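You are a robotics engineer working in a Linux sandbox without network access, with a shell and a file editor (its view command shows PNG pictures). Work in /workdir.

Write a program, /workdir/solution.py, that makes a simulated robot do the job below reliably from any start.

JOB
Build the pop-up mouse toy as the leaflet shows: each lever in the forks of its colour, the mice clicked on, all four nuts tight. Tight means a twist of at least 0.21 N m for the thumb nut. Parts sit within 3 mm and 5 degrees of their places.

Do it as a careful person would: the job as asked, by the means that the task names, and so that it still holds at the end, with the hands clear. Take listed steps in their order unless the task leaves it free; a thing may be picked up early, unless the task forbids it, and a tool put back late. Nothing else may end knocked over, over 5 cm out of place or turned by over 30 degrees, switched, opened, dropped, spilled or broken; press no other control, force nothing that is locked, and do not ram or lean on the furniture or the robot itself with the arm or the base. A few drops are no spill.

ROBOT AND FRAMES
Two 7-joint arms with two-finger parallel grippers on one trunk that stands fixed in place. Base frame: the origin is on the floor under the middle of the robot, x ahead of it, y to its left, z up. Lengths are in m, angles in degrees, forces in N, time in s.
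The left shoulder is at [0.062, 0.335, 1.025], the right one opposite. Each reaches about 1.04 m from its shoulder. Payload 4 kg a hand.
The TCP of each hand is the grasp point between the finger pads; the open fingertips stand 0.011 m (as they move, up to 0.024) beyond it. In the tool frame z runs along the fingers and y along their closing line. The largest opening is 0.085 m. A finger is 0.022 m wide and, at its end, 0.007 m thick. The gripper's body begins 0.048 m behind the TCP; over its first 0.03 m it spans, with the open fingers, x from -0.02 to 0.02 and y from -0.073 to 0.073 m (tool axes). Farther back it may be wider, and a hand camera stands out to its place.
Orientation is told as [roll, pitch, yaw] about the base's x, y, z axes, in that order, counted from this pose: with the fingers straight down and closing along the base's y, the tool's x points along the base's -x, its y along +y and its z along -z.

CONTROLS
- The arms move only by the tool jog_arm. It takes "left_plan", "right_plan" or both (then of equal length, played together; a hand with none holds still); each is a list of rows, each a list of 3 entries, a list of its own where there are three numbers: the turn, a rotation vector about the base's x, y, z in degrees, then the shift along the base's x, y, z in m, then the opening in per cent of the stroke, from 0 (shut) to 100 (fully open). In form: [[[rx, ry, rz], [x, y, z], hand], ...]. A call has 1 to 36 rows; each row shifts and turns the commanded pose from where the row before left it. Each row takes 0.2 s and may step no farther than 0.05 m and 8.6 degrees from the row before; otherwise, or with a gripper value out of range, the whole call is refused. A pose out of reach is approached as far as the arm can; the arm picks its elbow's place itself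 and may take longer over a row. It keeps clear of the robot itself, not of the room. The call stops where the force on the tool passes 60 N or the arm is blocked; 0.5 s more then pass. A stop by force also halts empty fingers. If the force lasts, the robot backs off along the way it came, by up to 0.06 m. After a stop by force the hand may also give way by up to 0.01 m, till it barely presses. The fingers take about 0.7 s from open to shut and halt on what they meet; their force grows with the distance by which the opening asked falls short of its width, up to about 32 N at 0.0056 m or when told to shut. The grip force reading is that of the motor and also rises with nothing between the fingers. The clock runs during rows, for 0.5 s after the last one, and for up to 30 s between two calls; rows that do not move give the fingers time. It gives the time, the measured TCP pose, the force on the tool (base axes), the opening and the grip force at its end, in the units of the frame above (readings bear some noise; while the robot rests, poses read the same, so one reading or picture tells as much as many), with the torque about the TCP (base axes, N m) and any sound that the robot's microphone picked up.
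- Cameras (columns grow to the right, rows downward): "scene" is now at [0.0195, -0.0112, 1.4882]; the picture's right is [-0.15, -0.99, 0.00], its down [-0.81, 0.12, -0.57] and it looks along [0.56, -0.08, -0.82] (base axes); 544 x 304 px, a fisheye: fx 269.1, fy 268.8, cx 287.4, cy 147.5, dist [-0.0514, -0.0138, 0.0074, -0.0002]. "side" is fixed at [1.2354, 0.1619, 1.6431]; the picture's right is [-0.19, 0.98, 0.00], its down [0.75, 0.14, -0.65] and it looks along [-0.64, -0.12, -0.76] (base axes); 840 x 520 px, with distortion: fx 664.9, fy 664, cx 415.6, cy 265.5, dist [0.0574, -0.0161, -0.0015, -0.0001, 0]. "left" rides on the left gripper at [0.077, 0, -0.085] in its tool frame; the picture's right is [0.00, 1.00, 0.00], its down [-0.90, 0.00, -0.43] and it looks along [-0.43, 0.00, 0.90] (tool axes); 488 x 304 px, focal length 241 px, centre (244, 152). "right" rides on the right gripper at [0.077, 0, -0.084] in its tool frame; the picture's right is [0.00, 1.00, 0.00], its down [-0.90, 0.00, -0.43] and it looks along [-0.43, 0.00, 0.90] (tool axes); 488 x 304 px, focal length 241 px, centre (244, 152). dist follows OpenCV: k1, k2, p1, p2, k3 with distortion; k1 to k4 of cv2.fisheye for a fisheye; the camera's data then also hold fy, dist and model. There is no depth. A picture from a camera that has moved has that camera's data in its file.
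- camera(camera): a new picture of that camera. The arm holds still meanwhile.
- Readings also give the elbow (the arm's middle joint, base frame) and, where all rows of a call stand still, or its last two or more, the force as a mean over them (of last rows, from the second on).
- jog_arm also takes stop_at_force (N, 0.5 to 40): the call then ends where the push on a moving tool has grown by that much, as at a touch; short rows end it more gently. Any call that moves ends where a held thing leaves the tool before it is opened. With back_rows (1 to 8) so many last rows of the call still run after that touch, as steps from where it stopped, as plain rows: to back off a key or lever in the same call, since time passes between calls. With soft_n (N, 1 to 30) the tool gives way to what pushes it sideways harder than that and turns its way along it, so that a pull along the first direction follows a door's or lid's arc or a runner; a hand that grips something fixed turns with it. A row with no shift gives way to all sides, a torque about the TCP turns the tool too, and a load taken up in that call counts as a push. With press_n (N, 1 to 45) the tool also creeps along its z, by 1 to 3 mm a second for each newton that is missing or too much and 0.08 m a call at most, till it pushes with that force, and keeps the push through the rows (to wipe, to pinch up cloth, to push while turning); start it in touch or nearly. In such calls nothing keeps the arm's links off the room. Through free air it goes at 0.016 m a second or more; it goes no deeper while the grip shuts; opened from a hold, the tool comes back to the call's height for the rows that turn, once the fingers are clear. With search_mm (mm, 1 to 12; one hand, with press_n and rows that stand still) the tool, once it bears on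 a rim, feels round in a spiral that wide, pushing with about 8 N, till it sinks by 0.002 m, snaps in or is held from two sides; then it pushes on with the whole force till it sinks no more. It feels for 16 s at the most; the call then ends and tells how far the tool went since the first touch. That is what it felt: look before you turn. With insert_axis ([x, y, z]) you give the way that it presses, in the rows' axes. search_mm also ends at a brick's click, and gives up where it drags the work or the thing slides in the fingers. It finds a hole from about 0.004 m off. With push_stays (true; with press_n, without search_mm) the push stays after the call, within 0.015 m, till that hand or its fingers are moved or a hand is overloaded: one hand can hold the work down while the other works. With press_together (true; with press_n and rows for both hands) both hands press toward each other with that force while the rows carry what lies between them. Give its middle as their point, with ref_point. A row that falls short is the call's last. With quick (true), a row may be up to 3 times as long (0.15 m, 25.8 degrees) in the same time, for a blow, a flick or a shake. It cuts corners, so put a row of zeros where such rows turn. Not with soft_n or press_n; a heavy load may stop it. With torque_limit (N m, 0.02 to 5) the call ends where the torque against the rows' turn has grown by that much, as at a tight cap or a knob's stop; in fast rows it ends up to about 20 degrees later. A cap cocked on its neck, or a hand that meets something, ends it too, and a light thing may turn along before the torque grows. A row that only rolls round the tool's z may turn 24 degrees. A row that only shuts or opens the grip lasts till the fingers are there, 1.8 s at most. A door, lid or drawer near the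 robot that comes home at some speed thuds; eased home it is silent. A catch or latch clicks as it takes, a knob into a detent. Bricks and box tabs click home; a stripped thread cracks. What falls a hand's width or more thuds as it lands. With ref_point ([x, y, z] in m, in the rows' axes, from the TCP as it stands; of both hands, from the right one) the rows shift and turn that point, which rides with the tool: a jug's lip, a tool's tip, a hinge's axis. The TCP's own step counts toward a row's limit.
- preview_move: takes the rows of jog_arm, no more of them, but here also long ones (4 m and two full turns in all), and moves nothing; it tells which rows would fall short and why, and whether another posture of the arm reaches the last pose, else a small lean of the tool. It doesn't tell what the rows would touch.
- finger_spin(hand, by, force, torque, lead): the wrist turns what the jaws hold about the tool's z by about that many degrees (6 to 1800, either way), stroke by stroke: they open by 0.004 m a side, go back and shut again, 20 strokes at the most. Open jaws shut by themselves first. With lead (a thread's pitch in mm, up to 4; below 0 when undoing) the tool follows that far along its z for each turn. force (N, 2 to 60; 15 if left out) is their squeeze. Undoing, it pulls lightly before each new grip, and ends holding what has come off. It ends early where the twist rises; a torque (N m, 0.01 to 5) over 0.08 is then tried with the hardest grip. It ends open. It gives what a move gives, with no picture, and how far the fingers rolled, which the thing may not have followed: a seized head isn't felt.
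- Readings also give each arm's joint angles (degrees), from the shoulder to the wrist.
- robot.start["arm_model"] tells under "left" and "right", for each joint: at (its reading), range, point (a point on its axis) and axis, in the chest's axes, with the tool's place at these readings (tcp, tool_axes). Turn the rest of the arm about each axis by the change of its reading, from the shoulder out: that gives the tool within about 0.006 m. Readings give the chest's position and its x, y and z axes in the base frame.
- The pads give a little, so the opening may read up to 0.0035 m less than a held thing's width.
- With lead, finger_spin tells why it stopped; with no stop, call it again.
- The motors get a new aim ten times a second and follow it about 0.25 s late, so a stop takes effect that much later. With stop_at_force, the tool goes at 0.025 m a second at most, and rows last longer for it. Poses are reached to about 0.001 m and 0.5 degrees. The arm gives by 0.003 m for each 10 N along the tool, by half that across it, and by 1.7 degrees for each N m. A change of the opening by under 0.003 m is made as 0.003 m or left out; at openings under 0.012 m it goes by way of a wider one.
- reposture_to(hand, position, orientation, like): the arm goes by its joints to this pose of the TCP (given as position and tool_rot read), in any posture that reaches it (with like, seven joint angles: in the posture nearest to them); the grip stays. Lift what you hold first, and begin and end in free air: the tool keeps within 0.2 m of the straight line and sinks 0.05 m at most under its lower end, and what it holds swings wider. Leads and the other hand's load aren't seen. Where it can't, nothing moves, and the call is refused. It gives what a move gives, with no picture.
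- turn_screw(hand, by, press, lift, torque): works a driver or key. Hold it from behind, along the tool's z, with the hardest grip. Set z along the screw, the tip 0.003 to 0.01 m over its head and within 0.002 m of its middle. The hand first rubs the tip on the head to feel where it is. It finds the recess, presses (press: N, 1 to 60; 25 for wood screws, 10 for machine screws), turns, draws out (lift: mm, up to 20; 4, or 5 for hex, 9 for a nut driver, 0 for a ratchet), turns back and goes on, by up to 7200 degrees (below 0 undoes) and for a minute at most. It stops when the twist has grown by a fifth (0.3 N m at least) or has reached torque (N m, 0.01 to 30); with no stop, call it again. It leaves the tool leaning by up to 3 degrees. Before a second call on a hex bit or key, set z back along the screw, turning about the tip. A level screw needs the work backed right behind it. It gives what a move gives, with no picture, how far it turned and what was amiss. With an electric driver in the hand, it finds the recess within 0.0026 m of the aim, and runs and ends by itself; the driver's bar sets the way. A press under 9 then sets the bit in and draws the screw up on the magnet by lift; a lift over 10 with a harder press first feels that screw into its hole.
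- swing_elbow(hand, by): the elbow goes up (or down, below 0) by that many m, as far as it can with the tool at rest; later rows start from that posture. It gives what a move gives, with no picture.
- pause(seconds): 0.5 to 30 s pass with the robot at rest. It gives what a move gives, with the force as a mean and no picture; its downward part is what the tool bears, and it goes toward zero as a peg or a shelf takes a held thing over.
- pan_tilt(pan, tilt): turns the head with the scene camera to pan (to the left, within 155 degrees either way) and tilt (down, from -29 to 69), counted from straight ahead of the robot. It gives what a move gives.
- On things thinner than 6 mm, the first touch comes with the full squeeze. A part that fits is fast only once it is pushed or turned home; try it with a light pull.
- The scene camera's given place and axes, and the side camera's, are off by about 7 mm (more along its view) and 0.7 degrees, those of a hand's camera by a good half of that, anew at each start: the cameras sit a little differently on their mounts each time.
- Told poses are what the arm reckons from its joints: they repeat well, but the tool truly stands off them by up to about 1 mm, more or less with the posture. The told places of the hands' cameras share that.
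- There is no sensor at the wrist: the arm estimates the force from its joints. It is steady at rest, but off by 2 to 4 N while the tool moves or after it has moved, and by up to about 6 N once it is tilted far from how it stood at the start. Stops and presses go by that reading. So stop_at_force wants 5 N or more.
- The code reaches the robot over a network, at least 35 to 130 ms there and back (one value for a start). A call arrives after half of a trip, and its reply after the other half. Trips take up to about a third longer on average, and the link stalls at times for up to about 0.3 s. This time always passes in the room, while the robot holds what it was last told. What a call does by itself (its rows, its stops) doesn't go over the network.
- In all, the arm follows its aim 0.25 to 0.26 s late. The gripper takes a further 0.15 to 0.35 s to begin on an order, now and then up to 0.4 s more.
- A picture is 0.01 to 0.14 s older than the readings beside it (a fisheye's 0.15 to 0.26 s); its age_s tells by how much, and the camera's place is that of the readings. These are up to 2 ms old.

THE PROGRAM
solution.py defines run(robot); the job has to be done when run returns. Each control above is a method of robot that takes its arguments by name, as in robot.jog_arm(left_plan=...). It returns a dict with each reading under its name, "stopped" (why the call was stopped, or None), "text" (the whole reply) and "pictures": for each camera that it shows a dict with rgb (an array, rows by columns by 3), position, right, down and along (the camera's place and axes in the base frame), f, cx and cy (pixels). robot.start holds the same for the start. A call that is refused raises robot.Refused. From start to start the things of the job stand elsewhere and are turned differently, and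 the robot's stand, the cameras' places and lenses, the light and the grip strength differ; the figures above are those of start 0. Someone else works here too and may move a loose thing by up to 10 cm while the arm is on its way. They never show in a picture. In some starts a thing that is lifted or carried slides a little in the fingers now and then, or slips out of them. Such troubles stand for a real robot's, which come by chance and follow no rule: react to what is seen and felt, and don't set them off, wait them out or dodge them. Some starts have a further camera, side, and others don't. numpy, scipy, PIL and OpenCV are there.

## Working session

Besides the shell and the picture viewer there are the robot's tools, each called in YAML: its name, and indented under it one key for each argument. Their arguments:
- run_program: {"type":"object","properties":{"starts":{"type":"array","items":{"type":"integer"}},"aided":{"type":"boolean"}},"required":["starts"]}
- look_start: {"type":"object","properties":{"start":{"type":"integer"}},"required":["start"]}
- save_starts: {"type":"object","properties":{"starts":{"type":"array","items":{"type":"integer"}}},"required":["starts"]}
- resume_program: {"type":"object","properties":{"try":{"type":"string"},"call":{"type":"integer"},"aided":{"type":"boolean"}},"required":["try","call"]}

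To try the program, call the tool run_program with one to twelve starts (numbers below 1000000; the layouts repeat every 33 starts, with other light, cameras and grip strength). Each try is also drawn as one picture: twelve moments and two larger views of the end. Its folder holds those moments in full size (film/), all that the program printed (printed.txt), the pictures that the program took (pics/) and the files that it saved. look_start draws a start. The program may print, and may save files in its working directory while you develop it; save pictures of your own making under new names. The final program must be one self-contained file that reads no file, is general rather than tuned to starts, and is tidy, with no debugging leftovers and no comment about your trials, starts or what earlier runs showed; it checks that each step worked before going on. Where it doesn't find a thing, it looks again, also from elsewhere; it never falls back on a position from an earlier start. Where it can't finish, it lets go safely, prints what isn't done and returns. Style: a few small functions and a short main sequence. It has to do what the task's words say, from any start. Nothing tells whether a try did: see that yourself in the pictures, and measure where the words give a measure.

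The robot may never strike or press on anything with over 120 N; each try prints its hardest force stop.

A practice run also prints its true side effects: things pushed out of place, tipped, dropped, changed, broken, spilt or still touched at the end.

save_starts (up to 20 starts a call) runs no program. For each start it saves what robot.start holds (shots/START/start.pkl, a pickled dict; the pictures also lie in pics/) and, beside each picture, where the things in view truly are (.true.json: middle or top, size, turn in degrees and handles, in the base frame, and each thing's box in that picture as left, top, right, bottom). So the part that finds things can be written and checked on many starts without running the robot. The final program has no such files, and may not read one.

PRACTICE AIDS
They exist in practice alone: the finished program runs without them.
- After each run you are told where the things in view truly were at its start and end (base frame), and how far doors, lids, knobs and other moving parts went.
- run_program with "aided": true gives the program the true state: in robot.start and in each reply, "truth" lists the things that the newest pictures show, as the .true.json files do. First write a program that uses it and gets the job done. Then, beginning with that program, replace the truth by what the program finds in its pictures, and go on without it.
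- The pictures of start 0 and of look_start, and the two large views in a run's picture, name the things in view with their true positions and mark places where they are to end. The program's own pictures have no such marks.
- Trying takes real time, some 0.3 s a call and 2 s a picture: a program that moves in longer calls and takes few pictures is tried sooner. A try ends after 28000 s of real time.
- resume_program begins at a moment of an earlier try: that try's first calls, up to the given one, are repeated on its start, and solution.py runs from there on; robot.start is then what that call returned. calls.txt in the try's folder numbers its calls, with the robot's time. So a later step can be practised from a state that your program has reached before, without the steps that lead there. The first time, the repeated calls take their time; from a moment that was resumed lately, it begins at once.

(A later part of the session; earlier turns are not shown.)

```bash
cd /workdir; cat src/e_arm.py src/f_bench.py
```

```text
# ---------------------------------------------------------------- the arms
class Mishap(Exception):
    """A step went wrong; a new try may mend it."""


class Arm:
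    UPPER, FORE, WRIST, REACH = 0.421, 0.3145, 0.3095, 0.726
    OVERHEAD = TABLE + 0.11  # nothing but the leaflet stands this high
    GIVE = 0.3 * MM  # sideways, for each newton

    def __init__(self, robot, side):
        self.robot, self.side, self.sign = robot, side, 1 if side == "left" else -1
        self.shoulder = np.array([0.061, 0.332 * self.sign, 1.025])
        self.home = hand((0.40, 0.56 * self.sign, 1.0), 180 + 25 * self.sign)
        self.reading = robot.start
        self.aim, self.opening = self.tool, 85
        self.fix, self.gains = None, None
        self.held, self.hold, self.origin, self.width = None, None, None, 0
        self.clicked = False

    @property
    def tool(self):
        roll, pitch, yaw = self.reading[f"{self.side}_tool_rot"]
        return pose(self.reading[f"{self.side}_position"], z=yaw, y=pitch, x=roll) @ pose(y=180)

    @property
    def gap(self):
        return self.reading[f"{self.side}_finger_gap"] / MM

    @property
    def flipped(self):
        """Whether the upper arm has passed over the vertical, which leaves the first joint little range."""
        return self.reading[f"{self.side}_joint angles"][1] < 0

    @property
    def force(self):
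        return np.array(self.reading[f"{self.side}_wrist_force"])

    def effort(self, T, lift=0.04):
        """How awkward each of these tool poses is; endless if it, or the pose so much higher, is out of reach."""
        x, z = T[..., :3, 0], T[..., :3, 2]
        wrist = T[..., :3, 3] - self.WRIST * z - self.shoulder
        span, raised = norm(wrist, axis=-1), norm(wrist + lift * UP, axis=-1)
        side = unit(np.cross(UP, wrist))
        bend = np.arccos(np.clip((span ** 2 + self.FORE ** 2 - self.UPPER ** 2) / (2 * span * self.FORE), -1, 1))[..., None]
        forearm = np.cos(bend) * unit(wrist) + np.sin(bend) * np.cross(side, unit(wrist))
        hinge = unit(np.cross(forearm, z))
        q5, q6 = angle(hinge, side), angle(forearm, z)
        q7, lean = angle(x, np.cross(z, hinge)), angle(z, -UP)
        twist = np.abs(wrap(heading(self.upright(T)) - heading(wrist)))
        easy = (span > 0.28) & (raised < self.REACH) & (q5 < 95) & (q6 > 12) & (q6 < 105) & (np.maximum(q7, twist) < 160)
        strain = np.maximum(raised - 0.70, 0) / 0.015 + np.maximum(-self.sign * T[..., 1, 3] - 0.25, 0) / 0.02
        cost = (lean / 22) ** 2 + (q5 / 60) ** 2 + (q7 / 120) ** 4 + strain
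        return np.where(easy, cost, np.inf)

    @staticmethod
    def upright(T):
        """The tool's x once the tool is swung to point straight down."""
        x, z = T[..., :3, 0], T[..., :3, 2]
        return x + x[..., 2:] / (1.000001 - z[..., 2:]) * (z - UP)

    def split(self, T):
        """A pose as place, swing from the vertical and twist, the last counted without passing the wrist's stop."""
        swing = unit(np.cross(-UP, T[:3, 2])) * angle(-UP, T[:3, 2])
        bearing = heading(T[:3, 3] - self.WRIST * T[:3, 2] - self.shoulder)
        return np.r_[T[:3, 3], swing, bearing + wrap(heading(self.upright(T)) - bearing)]

    def between(self, A, B):
        a, b = self.split(A), self.split(B)
        count = int(max(norm(b[:3] - a[:3]) / 0.008, norm(b[3:] - a[3:]) / 1.3)) + 2
        return [turned(hand(v[:3], v[6] + 180), v[3:6], v[:3]) for v in np.linspace(a, b, count)[1:]]

    def lowest(self, T, opening=0):
        points = hand_solid(round(opening or self.opening or self.gap)).corners
        if self.held:
            points = np.vstack([points, moved(inv(self.hold), self.held.shape.corners)])
        return moved(T, points)[:, 2].min()

    def aloft(self, T):
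        """The pose raised clear of the table's things."""
        return self.raised(T, max(self.OVERHEAD - self.lowest(T), 0))

    def raised(self, T, by):
        """The pose so much higher, and drawn in if it is then out of reach."""
        T = shifted(T, UP * by)
        wrist = T[:3, 3] - self.WRIST * T[:3, 2] - self.shoulder
        excess = max(norm(wrist[:2]) - np.sqrt(self.REACH ** 2 - wrist[2] ** 2), 0)
        return shifted(T, -excess * unit(wrist * [1, 1, 0]))

    def call(self, control, **options):
        self.reading = getattr(self.robot, control)(**options)
        self.clicked |= "heard: snap" in self.reading["text"]
        if self.held:
            self.held.pose = self.tool @ inv(self.hold)
        return self.reading["stopped"]

    def follow(self, legs, step=0.047, rest=0, loaded=False, **options):
        """Runs along chains of poses; gives the reason if the arm stopped on the way."""
        rows, percent = [], round(self.opening / 0.85, 1)
        for leg in legs:
            for T, after in zip(leg, leg[1:] + [None]):
                if after is None or norm((after - self.aim)[:3, 3]) > step or norm(turn_between(self.aim, after)) > 8.2:
                    count = int(max(norm((T - self.aim)[:3, 3]) / step, norm(turn_between(self.aim, T)) / 8.2) - 1e-6) + 1
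                    for left in range(count, 0, -1):
                        turn, shift = (turn_between(self.aim, T) / left).round(1), ((T - self.aim)[:3, 3] / left).round(4)
                        self.aim = shifted(turned(self.aim, turn, self.aim[:3, 3]), shift)
                        rows.append([turn.tolist(), shift.tolist(), percent])
        rows += [[[0, 0, 0], [0, 0, 0], percent]] * rest
        stopped = None
        while rows and not stopped:
            stopped = self.call("jog_arm", **{f"{self.side}_plan": rows[:36]}, **options)
            rows = rows[36:]
        off, turn = (self.tool - self.aim)[:3, 3], turn_between(self.aim, self.tool)
        if stopped:
            self.aim = self.tool
        elif not loaded and not options:
            share = 0.4 if norm(off) < 0.004 and norm(turn) < 2.5 else 1
            self.aim = shifted(turned(self.aim, share * turn, self.aim[:3, 3]), share * off)
        return stopped

    def move(self, T, **options):
        return self.follow([self.between(self.aim, T)], **options)

    def travel(self, T):
        """Goes to a pose over the tops of the things."""
        start, end = self.aloft(self.aim), self.aloft(T)
        legs = [self.between(self.aim, start), [self.aloft(P) for P in self.between(start, end)], self.between(end, T)]
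        stopped = self.follow(legs, rest=1)
        if stopped or norm((self.tool - T)[:3, 3]) > 0.005 or norm(turn_between(self.tool, T)) > 3:
            raise Mishap(stopped or f"the {self.side} arm fell short")

    def rise(self, by):
        return self.move(self.raised(self.aim, by), step=0.02, rest=1)

    def over(self, T):
        return (self.tool - T)[2, 3]

    def press(self, T, force, depth):
        """Presses down in small steps, each set back on the plumb line through T, until a click, this force, or this depth under T."""
        idle = self.force
        for _ in range(40):
            load = self.force - idle
            if self.clicked or load[2] > force or self.over(T) < -depth:
                break
            drift = (self.tool - T)[:3, 3] - self.GIVE * load
            aim = turned(self.aim, 0.7 * turn_between(self.tool, T), self.aim[:3, 3])
            self.move(shifted(aim, np.r_[-0.8 * drift[:2], -2.2 * MM]), loaded=True)
        self.move(self.tool, step=0.008, rest=1, loaded=True)

    def set_opening(self, opening):
        self.opening = min(opening, 85)
        self.follow([], rest=3)

    def straighten(self):
        """Goes home by the joints, elbow up."""
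        self.move(self.aloft(self.aim))
        with suppress(self.robot.Refused):
            self.call("reposture_to", hand=self.side, position=self.home[:3, 3].tolist(), orientation=[0, 0, -155 * self.sign],
                      like=[-34 * self.sign, 20, 0, 90, 0, 70, 0])
        self.aim = self.tool
        with suppress(Mishap):
            self.park()

    def park(self):
        if norm((self.aim - self.home)[:3, 3]) > 0.01:
            self.travel(self.home)

    def picture(self):
        return self.robot.camera(camera=self.side)["pictures"][self.side]

    def view(self, picture, tool):
        return View(picture, camera_frame(picture) @ self.fix, self.gains, tool, round(self.gap))

    def look(self):
        return self.view(self.picture(), self.tool)

    def sweep(self, shift):
        """Views from above of this arm's half of the table."""
        self.opening, pictures, tools = 85, [], []
        for row, x in enumerate((0.74, 0.58, 0.42)):
            for y in (0.1, 0.3, 0.5)[::(-1) ** row]:
                self.travel(hand(shift + (x, y * self.sign, 0.97), 180, 25))
                pictures.append(self.picture())
                tools.append(self.tool)
        self.park()
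        if self.fix is None:
            self.fix, self.gains = calibrate(pictures, tools)
        return [self.view(picture, tool) for picture, tool in zip(pictures, tools)]


# ---------------------------------------------------------------- the bench: what is where, and how to get at it
class Bench:
    def __init__(self, robot):
        self.arms = [Arm(robot, "left"), Arm(robot, "right")]
        self.base, self.trays, self.leaflet = None, [], []
        self.loose, self.seated = [], {}
        self.clutter = None
        self.slide = np.zeros(3)  # how far the base has yet to be drawn
        self.stuck = 0  # how often the next part was not to be had; each time the fingers make do with less room
        self.shunned = []  # tool poses at which something went wrong
        self.mirages = []  # places at which a close look found nothing
        self.viewpoints = cycle([mm(0, 0, 0), mm(-60, 50, 0), mm(-30, -50, 0), mm(-80, 0, 20)])

    @property
    def things(self):
        return [*self.leaflet, *self.trays, *filter(None, [self.base]), *self.seated.values(), *self.loose]

    @property
    def guises(self):
        """What the base may look like by now."""
        return (TOY,) if LID in self.seated else (BASE, TOY)

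    def lacking(self, kind):
        return sum(seat.kind is kind for seat in SEATS) - sum(thing.kind is kind for thing in self.things)

    def screens(self, thing, *views):
        return screens([t for t in self.things if t is not thing], thing.shape, thing.pose, views)

    def use(self, arm):
        for other in self.arms:
            if other is not arm:
                other.park()
        if arm.flipped:
            arm.straighten()

    def set_base(self, T):
        for thing in [*self.seated.values(), *(t for t in self.loose if t.fast)]:
            thing.pose = T @ inv(self.base.pose) @ thing.pose
        self.base = Thing(BASE, T)

    def survey(self):
        """Looks over the whole table and finds all that is not yet built in."""
        views, shift = [], next(self.viewpoints)
        for arm in self.arms:
            self.use(arm)
            views += arm.sweep(shift)
        top, before, doubtful = Map(views, self.mirages), self.things, []
        self.loose = [t for t in self.loose if t.fast]

        def find(kind, count, known):
            earlier = [t.pose for t in before if t.kind is (BASE if kind is TOY else kind) and t not in known]
            return top.find(kind, count, known, [top.examine(kind, [T], known) for T in earlier])

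        self.leaflet = find(LEAFLET, 1, []) or self.leaflet
        trays = find(RACK, 1, []) or self.trays[:1]
        self.trays = trays + (find(TRAY, 1, trays) or self.trays[1:])
        fitted = [t for t in self.seated.values() if t.kind is not BOARD]
        bases = next(filter(None, (find(kind, 1, self.leaflet + fitted) for kind in self.guises)), [])
        if not bases or [tray.kind for tray in self.trays] != [RACK, TRAY]:
            self.trays = []
            raise Mishap("the base or a tray is not to be seen")
        self.set_base(bases[0].pose)
        seat = next(seat for seat in SEATS if seat not in self.seated)
        before += [Thing(seat.kind, shifted(self.base.pose @ seat.pose, UP * k * seat.entry)) for k in (0, 0.7)]
        for kind in PARTS:
            for thing in find(kind, self.lacking(kind), self.things):
                (self.loose if clear(thing) else doubtful).append(thing)
        rest = Map(views, self.mirages, self.things)
        for kind in PARTS:
            self.loose += rest.find(kind, self.lacking(kind), self.things, [t for t in doubtful if t.kind is kind])
        self.clutter = cKDTree(top.clutter(self.things))
        if any(t.kind is BOARD and t.middle[2] < TABLE + 0.035 for t in self.loose):  # then it hides none of the toy
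            self.seated = {seat: part for seat, part in self.seated.items() if self.still_there(part, facing(views, part.middle))}

    def still_there(self, part, views):
        score, _ = shake(part.shape, part.pose, views, np.array([1, 1, 0.3, 0.3, 0.3, 0.5]), self.screens(part, *views))
        return score > (0.53 if part.kind is SPACER else 0.33)

    def floor(self, points):
        """The height of what lies under the points: the table, a tray, the base or the fitted board."""
        def over(slab):
            return (np.abs(moved(inv(slab.pose), points)[..., :2]) < slab.shape.hulls[0].max_bound[:2]).all(-1)

        heights = [5 * over(tray) for tray in self.trays] + [14 * over(self.base)]
        if LID in self.seated:
            heights.append(78 * over(self.seated[LID]) * (points[..., 2] > TABLE + 0.07))
        return TABLE + np.max(heights, 0) * MM

    def obstacles(self, *without):
        return cKDTree(np.vstack([t.cloud for t in self.things if t not in without]))

    def clearance(self, T, opening, obstacles):
        """How far the hand at this pose stays from the table and the obstacles."""
        solid = hand_solid(round(opening))
        corners = moved(T, solid.corners)
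        points = moved(inv(T), obstacles.data[obstacles.query_ball_point(moved(T, (0, 0, -0.07)), 0.15)])
        close = points[(np.abs(points[:, 1]) < 0.085) & (points[:, 2] < 0.035)]
        return min((corners[:, 2] - self.floor(corners)).min() + 2 * MM, solid.distance(close).min(initial=0.02))

    def risk(self, T, opening, obstacles):
        """The cost of the hand's nearness to things at this pose."""
        room = self.clearance(T, opening, obstacles)
        if room < (1.5 - 0.8 * min(self.stuck, 5)) * MM:
            return np.inf
        shunned = sum(norm((T - S)[:3, 3]) < 0.015 and norm(turn_between(T, S)) < 25 for S in self.shunned)
        near_clutter = self.clutter.query(moved(T, hand_solid(opening).corners))[0].min() < 0.008
        return max(6 - room / MM, 0) ** 2 / 8 + 2 * shunned + 2 * near_clutter

    def site(self):
        """Points over the ground that the toy needs, on its way and at its end."""
        ground = moved(self.base.pose, box(np.linspace(-105, 69, 19), np.linspace(-120, 120, 25), [0]))
        return cKDTree(np.vstack([ground + k * self.slide for k in (0, 0.5, 1)])[:, :2])

    def outside(self, points):
        """How far the points lie outside the ground that the trays span."""
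        sides = ConvexHull(np.vstack([moved(t.pose, t.shape.corners)[:, :2] for t in self.trays])).equations
        return (points[..., :2] @ sides[:, :2].T + sides[:, 2]).max(-1)

    def stops(self, part, attitudes):
        """Free poses in which a part can be set down for a while."""
        spots = box(range(340, 1020, 4), range(-700, 700, 4), [0])
        points = self.obstacles(part).data
        busy = cKDTree(points[points[:, 2] > TABLE + 8 * MM, :2])
        room = np.min([busy.query(spots[:, :2], distance_upper_bound=0.05)[0].clip(0, 0.05), self.site().query(spots[:, :2])[0] - 0.02,
                       0.02 - self.outside(spots)], 0)
        free, poses = spots[room > 0.015], []
        for T in (part.kind.resting(turn @ A, np.zeros(3)) for A in attitudes for turn in circle(30)):
            cells = (free[:, None, :2] + moved(T, part.shape.cloud[::len(part.shape.cloud) // 40])[:, :2] - spots[0, :2]) / (4 * MM)
            least = sample(room.reshape(170, 350).astype(np.float32), cells[..., ::-1]).min(1)
            merit = np.where(least > 0.012, least.clip(0, 0.035) - 0.05 * free[:, 0], -np.inf)
            for _ in range(12):
                if np.isfinite(merit.max(initial=-np.inf)):
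                    spot = free[merit.argmax()]
                    merit[norm(free - spot, axis=1) < 0.05] = -np.inf
                    poses.append(shifted(T, spot + UP * self.floor(spot)))
        return poses

    def plan(self, part, goals=None, lean=60, direct=False):
        """The first move of the cheapest chain that takes a part to one of the goals, or else upright to any free spot."""
        kind, obstacles = part.kind, self.obstacles(part)
        starts, upright, lying = stances(part), [], []
        if tumbled(part):
            rolls = [a for a in (roll_of(part) - 45, roll_of(part) + 45) if abs(wrap(a)) < abs(roll_of(part)) - 20]
            upright = [shifted(T, UP * 7 * MM) for T in self.stops(part, [pose(x=a) for a in rolls])]
        elif kind is BOARD:
            rack = self.trays[1].pose @ pose(mm(75, 0, 21))
            racks = [rack] if goals else [rack, rack @ pose(mm(48, 0, 0), y=45) @ pose(mm(-48, 0, 0))]  # let go aslant, it tips flat
            upright = [T @ turn for T in racks for turn in circle(180)]
        elif not direct:
            upright = self.stops(part, [pose()])
            lying = self.stops(part, [aim for aim, _ in starts]) if part.tilt > 45 and kind not in LEVERS else []
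        stops, ends = (upright + lying, goals) if goals else (lying, upright)
        nodes = np.array([aim for aim, _ in starts] + stops + ends)
        first, last = len(starts), len(starts) + len(stops)
        tools, rough = nodes[:, None] @ kind.tools, np.array([hold.rough for hold in kind.holds])
        cost = np.array([arm.effort(tools) for arm in self.arms]) + rough
        cost[:, angle(tools[..., :3, 2], -UP) > np.where(np.arange(len(nodes)) < last, 56, lean)[:, None]] = np.inf
        cost[:, last:, rough > 0] += np.inf if goals else 0
        cost[:, :first] += [norm((tools[:first] - arm.aim)[..., :3, :], axis=(-1, -2)) / 3 for arm in self.arms]
        cost[:, :first] += np.array([norm(turn_between(aim, part.pose)) / 20 * (kind in LEVERS) for aim, _ in starts])[:, None]
        checked = set()
        while True:
            chain = cheapest_chain(cost, first, last)
            if not chain and direct:
                raise Mishap(f"no way to grip the {kind.name}")
            if not chain:
                return self.shove(part, obstacles)
            fresh = {(node, hold) for _, start, end, hold in chain for node in (start, end)} - checked
            if not fresh:
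                arm, start, end, hold = chain[0]
                return Move(self.arms[arm], kind.holds[hold].width, tools[start, hold], starts[start][1], nodes[end], tools[end, hold], end >= last)
            for node, hold in fresh:
                cost[:, node, hold] += self.risk(tools[node, hold], kind.holds[hold].width + 6, obstacles)
            checked |= fresh

    def in_the_open(self, part, obstacles):
        """Whether some hand has room to grip a part."""
        tools = stances(part)[0][0] @ part.kind.tools
        easy = (np.min([arm.effort(tools) for arm in self.arms], 0) < 8) & (angle(tools[:, :3, 2], -UP) < 50)
        return any(self.risk(tools[k], part.kind.holds[k].width + 6, obstacles) < 1 for k in np.flatnonzero(easy))

    def shove(self, part, obstacles):
        """A push with the shut fingers that takes a hemmed-in part into the open."""
        def room(shift):
            return walls.query((cloud + shift)[:, :2])[0].min()

        def trouble(push):
            cramped = sum(max(0.005 - room(k * push), 0) for k in (0.25, 0.5, 0.75)) + max(0.016 - room(push), 0)
            return norm(push) / 6 + cramped + max(self.outside(part.middle + push), 0) / 6

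        cloud = part.cloud
        bottom, top = cloud[:, 2].min(), cloud[:, 2].max()
        walls = cKDTree(obstacles.data[obstacles.data[:, 2] > bottom + 4 * MM, :2])
        pushes = [moved(turn, mm(length, 0, 0)) for turn in circle(15) for length in (12, 18, 26, 36, 50, 65, 85)]
        for push in sorted(pushes, key=trouble):
            way, target = unit(push), shifted(part.pose, push)
            if min(room(k * push) for k in np.linspace(0.3, 1, 8)) < min(room(0), 2 * MM) or not self.in_the_open(Thing(part.kind, target), obstacles):
                continue
            behind = part.middle - way * (((part.middle - cloud) @ way).max() + 0.011)
            for z, lean, side in product(np.arange(bottom + 3 * MM, top - 5 * MM, 2 * MM)[:12], (0, 15, -15, 30, -30, 45, -45), (90, -90)):
                start = hand(np.r_[behind[:2], z], heading(way) + side, lean) @ pose(mm(0, 0, -fingertip(0)))
                path = np.linspace(start, shifted(start, push + 0.004 * way), 5)
                if all(self.risk(T, 0, obstacles) < 2 + self.stuck for T in path):
                    arm = min(self.arms, key=lambda arm: arm.effort(path, 0.05).max())
                    if arm.effort(path, 0.05).max() < 7:
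                        return Move(arm, 0, start, part.pose, target, path[-1], False)
        self.stuck += 1
        raise Mishap(f"no way to move the {part.kind.name}")


Move = namedtuple("Move", "arm width pick held target put final")


def cheapest_chain(cost, first, last, toll=5.0):
    """Moves (arm, from, to, hold) from a node before first to one from last on; cost is by arm, node and hold."""
    togo = np.where(np.arange(cost.shape[1]) < last, np.inf, 0)
    for _ in range(4):
        put = cost + togo[:, None]
        pick = cost + put.min(1)[:, None]
        togo[first:last] = pick[:, first:last].min((0, 2)) + toll
    chain, node = [], pick[:, :first].min((0, 2)).argmin()
    while node < last and np.isfinite(pick[:, node].min()):
        arm, hold = np.unravel_index(pick[:, node].argmin(), pick[:, node].shape)
        chain.append((arm, node, put[arm, :, hold].argmin(), hold))
        node = chain[-1][2]
    return chain


def roll_of(part):
    return np.degrees(np.arctan2(part.pose[2, 1], part.pose[2, 2]))


def tumbled(part):
    """Whether it is a lever on its side or back, which has to be tipped over its edge."""
    return part.kind in LEVERS and abs(roll_of(part)) > 70


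def stances(part):
    """Pairs of poses: one to aim a grip at, and the one that the part has once the fingers have shut."""
    T, kind = part.pose, part.kind
    if kind in LEVERS:
        roll = (roll_of(part) + 45) % 90 - 45 if tumbled(part) else roll_of(part)
        return [(P, P) for P in (T @ pose(x=-np.clip(roll, -most, most)) for most in ((0, 10, 20, 30) if abs(roll) > 3 else (3,)))]
    if kind is MOUSE and part.tilt > 30:
        waist = pose(moved(T, mm(0, 0, 5.5)), z=heading(T[:3, 2]), y=part.tilt)  # set down 25 degrees short of upright, it rights itself
        return [(waist @ pose(y=-25) @ pose(mm(0, 0, -10)), waist @ pose(mm(0, 0, -5.5)))]
    if kind in (SPACER, NUT) and part.tilt > 45:
        ends = [pose(T[:3, 3], z=heading(end), y=angle(end, UP)) for end in (T[:3, 2], -T[:3, 2])]
        return [(P @ pose(mm(0, 0, 9), y=-5) @ pose(mm(0, 0, -9)), P) for P in ends]
    return [(T, T)]
```

```bash
cd /workdir; cat src/a_geom.py src/b_parts.py
```

```text
from collections import Counter, namedtuple
from contextlib import suppress
from functools import lru_cache
from itertools import cycle, islice, product

import cv2
import numpy as np
from scipy.spatial import ConvexHull, cKDTree
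from scipy.spatial.transform import Rotation

# ---------------------------------------------------------------- geometry
MM = 0.001
UP = np.array([0.0, 0.0, 1.0])
norm = np.linalg.norm


def pose(at=(0, 0, 0), **turns):
    """A 4x4 pose; the turns x=, y=, z= (degrees) follow each other about its own axes."""
    T = np.eye(4)
    T[:3, 3] = at
    if turns:
        T[:3, :3] = Rotation.from_euler("".join(turns).upper(), [list(turns.values())], degrees=True).as_matrix()[0]
    return T


def mm(*values):
    return np.array(values, float) * MM


def inv(T):
    return np.linalg.inv(T)


def moved(T, points):
    return np.asarray(points) @ T[:3, :3].T + T[:3, 3]


def shifted(T, by):
    return pose(by) @ T


def turned(T, rotation_vector, about):
    D = pose(about)
    D[:3, :3] = Rotation.from_rotvec(rotation_vector, degrees=True).as_matrix()
    return D @ shifted(T, -np.asarray(about))


def turn_between(A, B):
    return Rotation.from_matrix(B[:3, :3] @ A[:3, :3].T).as_rotvec(degrees=True)


def unit(v):
    return v / (norm(v, axis=-1, keepdims=True) + 1e-12)


def dot(a, b):
    return (a * b).sum(-1)


def heading(v):
    return np.degrees(np.arctan2(v[..., 1], v[..., 0]))


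def wrap(degrees):
    return (degrees + 180) % 360 - 180


def angle(a, b):
    return np.degrees(np.arccos(np.clip(dot(unit(a), unit(b)), -1, 1)))


def box(xs, ys, zs):
    return np.array(list(product(xs, ys, zs)), float) * MM


def lathe(profile, at=(0, 0, 0), sides=24, **turns):
    """The points of a turned solid; the profile holds (radius, height) in mm."""
    a = np.arange(sides) * 2 * np.pi / sides
    rings = [np.c_[r * np.cos(a), r * np.sin(a), np.full(sides, z)] for r, z in profile]
    return moved(pose(mm(*at), **turns), np.vstack(rings) * MM)


def spot(radius, at, proud=0.06, **turns):
    """A painted disc or the mouth of a hole, lying in a face."""
    return lathe([(radius, -0.3), (radius, proud)], at, 16, **turns)


def ball(radius, at):
    return lathe([(radius * np.cos(a), radius * np.sin(a)) for a in (-1.2, -0.6, 0, 0.6, 1.2)], at, 10)


class Solid:
    """A union of convex hulls."""

    def __init__(self, *pieces):
        self.hulls = [ConvexHull(points) for points in pieces]
        planes = [np.unique(h.equations.round(7), axis=0) for h in self.hulls]
        self.planes = np.vstack(planes)
        self.first = np.cumsum([0] + [len(p) for p in planes[:-1]])
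        self.corners = np.vstack(pieces)
        self.middle = (self.corners.min(0) + self.corners.max(0)) / 2
        self.radius = norm(self.corners - self.middle, axis=1).max()

    def distance(self, points):
        """Roughly how far the points lie outside."""
        d = points @ self.planes[:, :3].T + self.planes[:, 3]
        return np.maximum.reduceat(d, self.first, axis=1).min(1)

    def hides(self, eye, points, margin=0.3 * MM):
        """Whether the solid lies between the eye and each point."""
        length = norm(points - eye, axis=1, keepdims=True)
        rays = (points - eye) / length
        hidden = norm(np.cross(rays, self.middle - eye), axis=1) < self.radius
        rate = (rays[hidden] @ self.planes[:, :3].T + 1e-9).astype(np.float32)
        t = -(self.planes[:, :3] @ eye + self.planes[:, 3]).astype(np.float32) / rate
        enter = np.maximum.reduceat(np.where(rate < 0, t, 0), self.first, axis=1)
        leave = np.minimum.reduceat(np.where(rate > 0, t, 9), self.first, axis=1)
        hidden[hidden] = (np.minimum(leave, length[hidden] - margin) - enter > 0.1 * MM).any(1)
        return hidden


class Shape(Solid):
    """Coloured convex pieces, with points along their edges and on their faces."""

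    def __init__(self, *pieces, pitch=1.5 * MM):
        super().__init__(*(points for _, points in pieces))
        rows = [row for hull in self.hulls for row in self.edge_points(hull, pitch)]
        point, along, n1, n2 = map(np.array, zip(*rows))
        bend = (n1 * n2).sum(1, keepdims=True)
        bare = np.ones(len(point), bool)
        for a, b in ((n1, n2), (n2, n1)):
            bare &= self.distance(point + 3e-5 * (a - unit(b - bend * a))) > 0
        self.point, self.along, self.n1, self.n2 = (a[bare] for a in (point, along, n1, n2))
        self.sharp = bend[bare, 0] < 0.75
        rows = [(c, *row) for (c, _), hull in zip(pieces, self.hulls) for row in self.face_points(hull, 2 * pitch)]
        colour, skin, normal = map(np.array, zip(*rows))
        bare = self.distance(skin + 3e-5 * normal) > 0
        self.colour, self.skin, self.normal = colour[bare], skin[bare], normal[bare]
        self.cloud = np.vstack([self.skin, self.point[self.sharp]])
        self.painted = [points for colour, points in pieces if colour not in ("wood", "teal", "yellow")]

    @staticmethod
    def edge_points(hull, pitch):
        for i, k in product(range(len(hull.simplices)), range(3)):
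            j = hull.neighbors[i, k]
            n1, n2 = hull.equations[i, :3], hull.equations[j, :3]
            if j > i and n1 @ n2 < 0.9999:
                a, b = hull.points[np.delete(hull.simplices[i], k)]
                count = int(np.ceil(norm(b - a) / pitch - 0.3))
                for t in (np.arange(count) + 0.5) / max(count, 1):
                    yield a + t * (b - a), unit(b - a), n1, n2

    @staticmethod
    def face_points(hull, pitch):
        a, b, c = hull.points[hull.simplices].transpose(1, 0, 2)
        area = np.cumsum(norm(np.cross(b - a, c - a), axis=1))
        count = max(int(hull.area / pitch ** 2), 24)
        k = np.searchsorted(area, (np.arange(count) + 0.5) / count * area[-1])
        weights = np.random.default_rng(0).dirichlet((1, 1, 1), count)
        return zip(np.einsum("nk,nkd->nd", weights, hull.points[hull.simplices[k]]), hull.equations[k, :3])

    def edges(self, eye):
        """The indices of the edge points seen from the eye."""
        sight = unit(eye - self.point)
        f1, f2 = (sight * self.n1).sum(1), (sight * self.n2).sum(1)
        seen = np.flatnonzero(((f1 > 0) != (f2 > 0)) | (self.sharp & (f1 > 0)))
        return seen[~self.hides(eye, self.point[seen])]

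    def faces(self, eye):
        """The indices of the face points seen from the eye."""
        seen = np.flatnonzero((unit(eye - self.skin) * self.normal).sum(1) > 0.3)
        return seen[~self.hides(eye, self.skin[seen])]


# ---------------------------------------------------------------- the things, in mm
TABLE = 0.750
ROWS = {"red": 69, "green": 23, "blue": -23, "white": -69}
STUDS = list(product((50, -18), (104, -104)))


def base_pieces():
    pieces = [("wood", box((-68.7, 68.7), (-119.7, 119.7), (0, 14))), ("wood", box((16, 28), (-84, 84), (14, 29))),
              ("wood", box((-68, -62), (-84, 84), (14, 22.5)))]
    pieces += [("", lathe([(4, 14), (4, 89), (3, 90)], (u, v, 0), 16)) for u, v in STUDS]
    horn = [(11, 31), (11, 43.2), (6.9, 43.2), (3.4, 38), (3.4, 31)]
    for (colour, row), side in product(ROWS.items(), (-1, 1)):
        faces = (row + 7.2 * side, row + 14 * side)
        pieces.append((colour, box((-54, -32), faces, (14, 31))))
        pieces += [(colour, np.array([mm(-43 + end * u, v, z) for v in faces for u, z in horn])) for end in (-1, 1)]
    return pieces


BAR = ("wood", box((-62, 80), (-6, 6), (-5, 5)))


def lever_shape(colour):
    paw = "dark" if colour == "white" else "white"
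    toes = [(paw, spot(2.75, (u, side * v, 9))) for side in (-1, 1) for u, v in ((-46.1, 9.15), (-40.5, 3.45))]
    return Shape(BAR, (colour, box((-62, -32), (-17, 17), (5, 9))),
                 ("wood", lathe([(3, -13), (3, 13)], sides=12, x=90)), ("wood", lathe([(6, 5), (6, 17)], (65, 0, 0))),
                 ("wood", lathe([(3.5, 17), (3.5, 25), (2.3, 27)], (65, 0, 0), 16)),
                 (paw, spot(5.8, (-51.7, 0, 9))), *toes, pitch=2 * MM)


MOUSE_BODY = ("grey", lathe([(11, 0), (11, 10), (10.4, 14), (8.5, 18), (5.6, 22), (2.3, 25)]))


def mouse_shape():
    pieces = [MOUSE_BODY, ("pink", ball(2.1, (0, 0, 25.4))), ("", spot(5.3, (0, 0, 0), x=180))]
    for side in (-1, 1):
        pieces += [("pink", lathe([(4.4, -0.85), (4.4, 0.85)], (3.7, side * 7.1, 18.2), 12, z=-14 * side, y=90)),
                   ("", ball(1.3, (-6.6, side * 3.6, 18.5)))]
    return Shape(*pieces, pitch=1.2 * MM)


def spacer_shape():
    return Shape(("wood", lathe([(10, -28), (10, 28)])), ("dark", spot(5, (0, 0, 28))),
                 ("dark", spot(5, (0, 0, -28), x=180)))


def board_pieces(*at):
    pieces = [("yellow", box((-48, 48), (-120, 120), (0, 8)))] + [("", spot(4.65, (u - 16, v, 8))) for u, v in STUDS]
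    pieces += [("", lathe([(17.85, 7.7), (17.85, 8.06)], (0, v, 0), 40)) for v in ROWS.values()]
    return [(colour, points + mm(*at)) for colour, points in pieces]


def nut_shape():
    lobes = [("dark", lathe([(3.5, -7.5), (3.5, 7.5)], moved(pose(z=a), [11, 0, 0]), 12)) for a in range(0, 360, 45)]
    ends = [piece for z, x in ((7.5, 0), (-7.5, 180)) for piece in
            (("brass", spot(6.2, (0, 0, z), x=x)), ("dark", spot(4, (0, 0, z), 0.12, x=x)))]
    return Shape(("dark", lathe([(12.5, -7.5), (12.5, 7.5)], sides=16)), *lobes, *ends, pitch=1.2 * MM)


def tray_shape(*fittings):
    rims = [box((s * 141, s * 145), (-135, 135), (0, 13)) for s in (-1, 1)]
    rims += [box((-145, 145), (s * 131, s * 135), (0, 13)) for s in (-1, 1)]
    return Shape(("teal", box((-142, 142), (-132, 132), (0, 5))), *[("wood", p) for p in (*rims, *fittings)], pitch=4 * MM)


def fingertip(gap):
    """How far the fingertips stand beyond the TCP at this opening (mm)."""
    return np.interp(gap, (0, 25, 40, 60, 85), (24, 24, 22.5, 19, 11))


@lru_cache(None)
def finger_solid(gap):
    g, tip = gap / 2, fingertip(gap)
    pad = np.vstack([box((-7.5, 7.5), (g, g + 7), [tip]), box((-11, 11), (g, g + 7.5), (tip - 38, tip - 4))])
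    back = np.vstack([box((-8, 8), (g + 1, g + 13), (tip - 38, tip - 16)), box((-8, 8), [g + 7.5], [tip - 9])])
    links = np.vstack([box((-20, 20), (g - 4, g + 20), [tip - 39]), box((-20, 20), (min(g, 20), max(g + 32, 62)), (tip - 52, -75))])
    return Solid(*[piece * [1, side, 1] for piece in (pad, back, links) for side in (-1, 1)])


@lru_cache(None)
def hand_solid(gap):
    return Solid(*[hull.points for hull in finger_solid(gap).hulls], box((-31, 31), (-43, 43), (-100, -48)),
                 lathe([(40, -100), (48, -330)], sides=12), box((30, 99), (-15, 15), (-117, -78)),
                 box((-58, -30), (-18, 18), (-126, -79)), box((20, 75), (-48, 48), (-200, -140)))


def hand(at, yaw, lean=0):
    """The tool pointing down; at yaw 180 its camera is on the far side, and a lean lifts the camera."""
    return pose(at, z=yaw, y=180 + lean)


Hold = namedtuple("Hold", "pose width rough")


def grips(width, places, yaws, leans=(0,), depth=4, rise=0.1, rough=0, **side):
    """Holds whose fingertips go so deep past a place in the part (mm). A rough one serves only to move the part on the table."""
    return [Hold(pose(mm(*place), **side) @ hand(mm(0, 0, rise * abs(lean)), yaw, lean) @ pose(mm(0, 0, depth - fingertip(width))), width, rough)
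            for place, yaw, lean in product(places, yaws, leans)]


def crosswise(width, places):
    """Holds from above on a round part that lies on its side."""
    return [hold for roll in range(-21, 22, 7)
            for hold in grips(width, places, (0, 180), LEANS, 7 - abs(roll) / 5, rise=0.07, rough=1 + abs(roll) / 5, z=roll, y=-90)]


def endwise(width, place, yaws=(90, 270), pitch=90):
    """Holds from above that only take a lying part out of a narrow place."""
    return grips(width, [place], yaws, range(-48, 49, 16), depth=5, rough=4, y=-pitch)


def circle(step, end=360, start=0, **turns):
    return [pose(z=a, **turns) for a in np.arange(start, end, step)]


class Kind:
    """A sort of thing: its look and the room it takes, how it rests as a rule and after a fall, look-alike poses, and its holds."""

    def __init__(self, name, shape, rests, tumbles=(), twins=(), lift=0.0, tilt=0.2, sketch=None, body=None, room=None, holds=()):
        self.name, self.shape, self.tilt = name, shape, tilt
        self.sketch, self.body, self.room = sketch or shape, body or shape, room or shape  # to search by, to rest on, to keep off
        self.twins, self.holds, self.tools = twins, holds, np.array([hold.pose for hold in holds])
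        self.rests = [self.resting(T, (0, 0, TABLE + lift * MM)) for T in rests]
        spills = (self.resting(T, (0, 0, TABLE + z * MM)) for T in (*rests, *tumbles) for z in (3, 14, 30, 50, 78) if lift)
        self.spills = [T for T in spills if moved(T, shape.corners)[:, 2].max() < TABLE + 0.14]

    def resting(self, T, place):
        """The pose with the attitude of T in which the thing rests on this place."""
        return shifted(T, place - np.r_[moved(T, self.shape.middle)[:2], moved(T, self.body.corners)[:, 2].min()])


LEANS, STEEP, AROUND = range(-40, 41, 10), range(-50, 51, 10), range(0, 360, 15)
BASE = Kind("base", Shape(*base_pieces(), pitch=2.5 * MM), circle(4),
            holds=grips(28, [(-43, 23, 35), (-43, -23, 35)], (0, 180), range(-20, 21, 10), rise=0))
TOY = Kind("base with the board", Shape(*base_pieces(), *board_pieces(16, 0, 70), pitch=2.5 * MM), circle(4))
LEVER_HOLDS = (grips(12, [(u, 0, 1) for u in (30, 40, 50, 58, 65)], (0, 180), LEANS, rise=0.11)
               + grips(12, [(65, 0, 11)], AROUND, LEANS, rough=1)
               + [hold for width, roll in ((10, 90), (12, 180), (10, -90))
                  for hold in grips(width, [(u, 0, 0) for u in (-18, 17, 27, 37, 46)], (0, 180), range(-30, 31, 15), rough=1, x=roll)])
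LEVERS = [Kind(f"{colour} lever", lever_shape(colour), circle(6), circle(6, y=12) + circle(6, y=-12),
               twins=[pose(x=a) for a in range(0, 360, 20)], lift=10, tilt=6, holds=LEVER_HOLDS,
               sketch=Shape(BAR, (colour, box((-62, -32), (-15, 15), (5, 6))))) for colour in ROWS]
STANDING, ON_FLANK, ON_NOSE = [pose()], circle(20, y=97), circle(20, y=127)
MOUSE = Kind("mouse", mouse_shape(), STANDING + ON_FLANK, ON_NOSE, circle(24), lift=2.5, tilt=5,
             sketch=Shape(MOUSE_BODY), body=Shape(MOUSE_BODY),
             holds=grips(22, [(0, 0, 6.5)], np.arange(0, 360, 22.5), STEEP, rise=0.09) + crosswise(22, [(0, 0, 10)])
             + [hold for pitch in (78, 102) for hold in endwise(25, (3, 0, 17), range(15, 360, 30), pitch)])
SPACER = Kind("spacer", spacer_shape(), [pose()] + circle(10, 180, y=90), lift=2.5, tilt=1,
              holds=grips(20, [(0, 0, 10)], range(0, 360, 30), STEEP, rise=0)
              + crosswise(20, [(0, 0, z) for z in (-15, 0, 15)]) + endwise(56, (0, 0, 0), pitch=85))
ASLANT = [T for x, y in product(range(-30, 31, 10), range(-72, 73, 18)) if abs(x) < 15 or abs(y) < 20 for T in circle(9, 180, x=x, y=y)]
WEBS = [(u, v, 5) for v in (-23, 23, -69, 69) for u in (-31.5, 31.5)]  # between a big hole and a long edge
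BOARD_HOLDS = (grips(33, WEBS[:4], (90, 270), depth=7, rough=-2.5) + grips(33, WEBS[:4], (90, 270))
               + [hold for roll in (-12, 0, 12) for hold in grips(33, WEBS, (90, 270), depth=4 + abs(roll) / 3, rough=1 + abs(roll) / 8, y=roll)]
               + [hold for side, v in product((-1, 1), (-69, -46, 0, 46, 69))
                  for hold in grips(8, [(48 * side, v, 4)], (90, 270), (-30, 0, 30), depth=14, rise=0, rough=2, y=96 * side)])
BOARD = Kind("board", Shape(*board_pieces(0, 0, 0), pitch=2.5 * MM), circle(4, 180), ASLANT, [pose(y=a) for a in range(-18, 19, 6)],
             lift=21, tilt=0.5, holds=BOARD_HOLDS)
NUT = Kind("nut", nut_shape(), [pose()], circle(20, 180, y=90), twins=circle(11.25, 45), lift=2.5, tilt=6,
           holds=grips(29, [(0, 0, 0)], AROUND, LEANS, rise=0.05) + grips(29, [(0, 0, 0)], AROUND, STEEP, rough=1)
           + grips(29, [(0, 0, 0)], AROUND, LEANS, depth=1, rough=2.5) + grips(29, [(0, 0, 0)], AROUND, depth=-2.8, rough=4)
           + endwise(15, (0, 0, 0), pitch=85) + endwise(29, (0, 0, 0), (0, 180)))
RACK = Kind("lever tray", tray_shape(*[box((u - 4, u + 4), (-120, 120), (5, 14)) for u in (10, 100)]), circle(3, 31, -30))
PEGS = [lathe([(3, 5), (3, 21)], (-20, v, 0), 8) for v in (-96, -32, 32, 96)]
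TRAY = Kind("spacer tray", tray_shape(*PEGS), circle(3, 31, -30),
            room=tray_shape(*PEGS, *[box((35, 115), (v - 4, v + 4), (5, 21)) for v in (-45, 45)]))
LEAFLET = Kind("leaflet", Shape(("white", moved(pose(y=30), box((0, 1), (-214, 214), (1, 9)))), pitch=6 * MM), circle(2, 31, -30),
               room=Shape(("", np.vstack([box((0, 320), (-226, 226), [0]), box([160], (-226, 226), [277])])), pitch=6 * MM))
PARTS = (BOARD, *LEVERS, NUT, SPACER, MOUSE)
STUD_TIP = Shape(("", lathe([(4, 78), (4, 89), (3, 90)])), pitch=0.6 * MM)


class Thing:
    def __init__(self, kind, T, score=0.0):
        self.kind, self.shape, self.pose, self.score = kind, kind.room, T, score
        self.fast = False  # clicked on or screwed tight

    @property
    def middle(self):
        return moved(self.pose, self.shape.middle)

    @property
    def tilt(self):
        return angle(self.pose[:3, 2], UP)

    @property
    def cloud(self):
        return moved(self.pose, self.shape.cloud)

    def distance(self, points):
        return self.shape.distance(moved(inv(self.pose), np.atleast_2d(points)))


class FingerOutline:
    """Edges of the open fingers that the hand's own camera sees, in the tool frame."""
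    LINES = [[9.91, -49.02, 7.09, 9.96, -43.93, 6.92], [7.36, -42.54, 10.19, -5.19, -42.54, 10.22],
             [-11.36, -42.55, 6.45, -11.46, -42.54, -25.34], [11.06, -43.16, 4.17, 11.19, -43.06, -25.89],
             [11.06, -48.11, 5.33, 11.06, -48.35, -24.02], [10.97, -48.32, -27.69, 10.86, -44.66, -27.51],
             [11.61, -49.8, 0.05, 11.86, -55.3, -4.99], [7.56, -54.24, -12.83, 7.03, -54.72, -24.96],
             [25.71, -34.86, -33.13, 25.13, -34.06, -29.96], [13.15, -43.37, -30.69, 13.13, -43.45, -34.27],
             [19.74, -38.04, -30.86, 18.11, -41.43, -31.22], [11.52, -68.22, -34.57, 10.48, -70.75, -33.17]]

    def __init__(self):
        ends = np.reshape(self.LINES, (-1, 2, 3)) * MM
        a, b = np.vstack([ends, ends * [1, -1, 1]]).transpose(1, 0, 2)
        self.point = np.linspace(a, b, 7).reshape(-1, 3)
        self.along = np.tile(unit(b - a), (7, 1))

    def edges(self, eye):
        return np.arange(len(self.point))


class Seat:
    """Where a part belongs on the base. It meets the seat at the height entry and is in below bite (mm); lean limits the hand."""

    def __init__(self, name, kind, place, entry, bite, lean, turns=360, on=None):
        self.name, self.kind, self.pose, self.entry, self.bite = name, kind, pose(mm(*place)), entry * MM, bite * MM
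        self.lean, self.turns, self.on = lean, circle(turns), on
        self.hover = self.entry + (0.025 if kind is NUT else 0.012)  # from where the camera sees part and seat at once


CORNERS = dict(zip(("rear left", "rear right", "front left", "front right"), STUDS))
FORKS = [Seat(kind.name, kind, (-43, v, 34), 14, 8, 31) for kind, v in zip(LEVERS, ROWS.values())]
STEPS = [FORKS,
         [Seat(f"mouse on the {fork.name}", MOUSE, (22, v, 51), 10, 9, 21, on=fork) for fork, v in zip(FORKS, ROWS.values())],
         [Seat(f"{corner} spacer", SPACER, (u, v, 42), 76, 72, 21, 15) for corner, (u, v) in CORNERS.items()],
         [Seat("cheese board", BOARD, (16, 0, 70), 20, 14, 3, 180)],
         [Seat(f"{corner} nut", NUT, (u, v, 85.5), 13, 9, 3, 15) for corner, (u, v) in CORNERS.items()]]
LID = STEPS[3][0]
SEATS = [seat for step in STEPS for seat in step]
```

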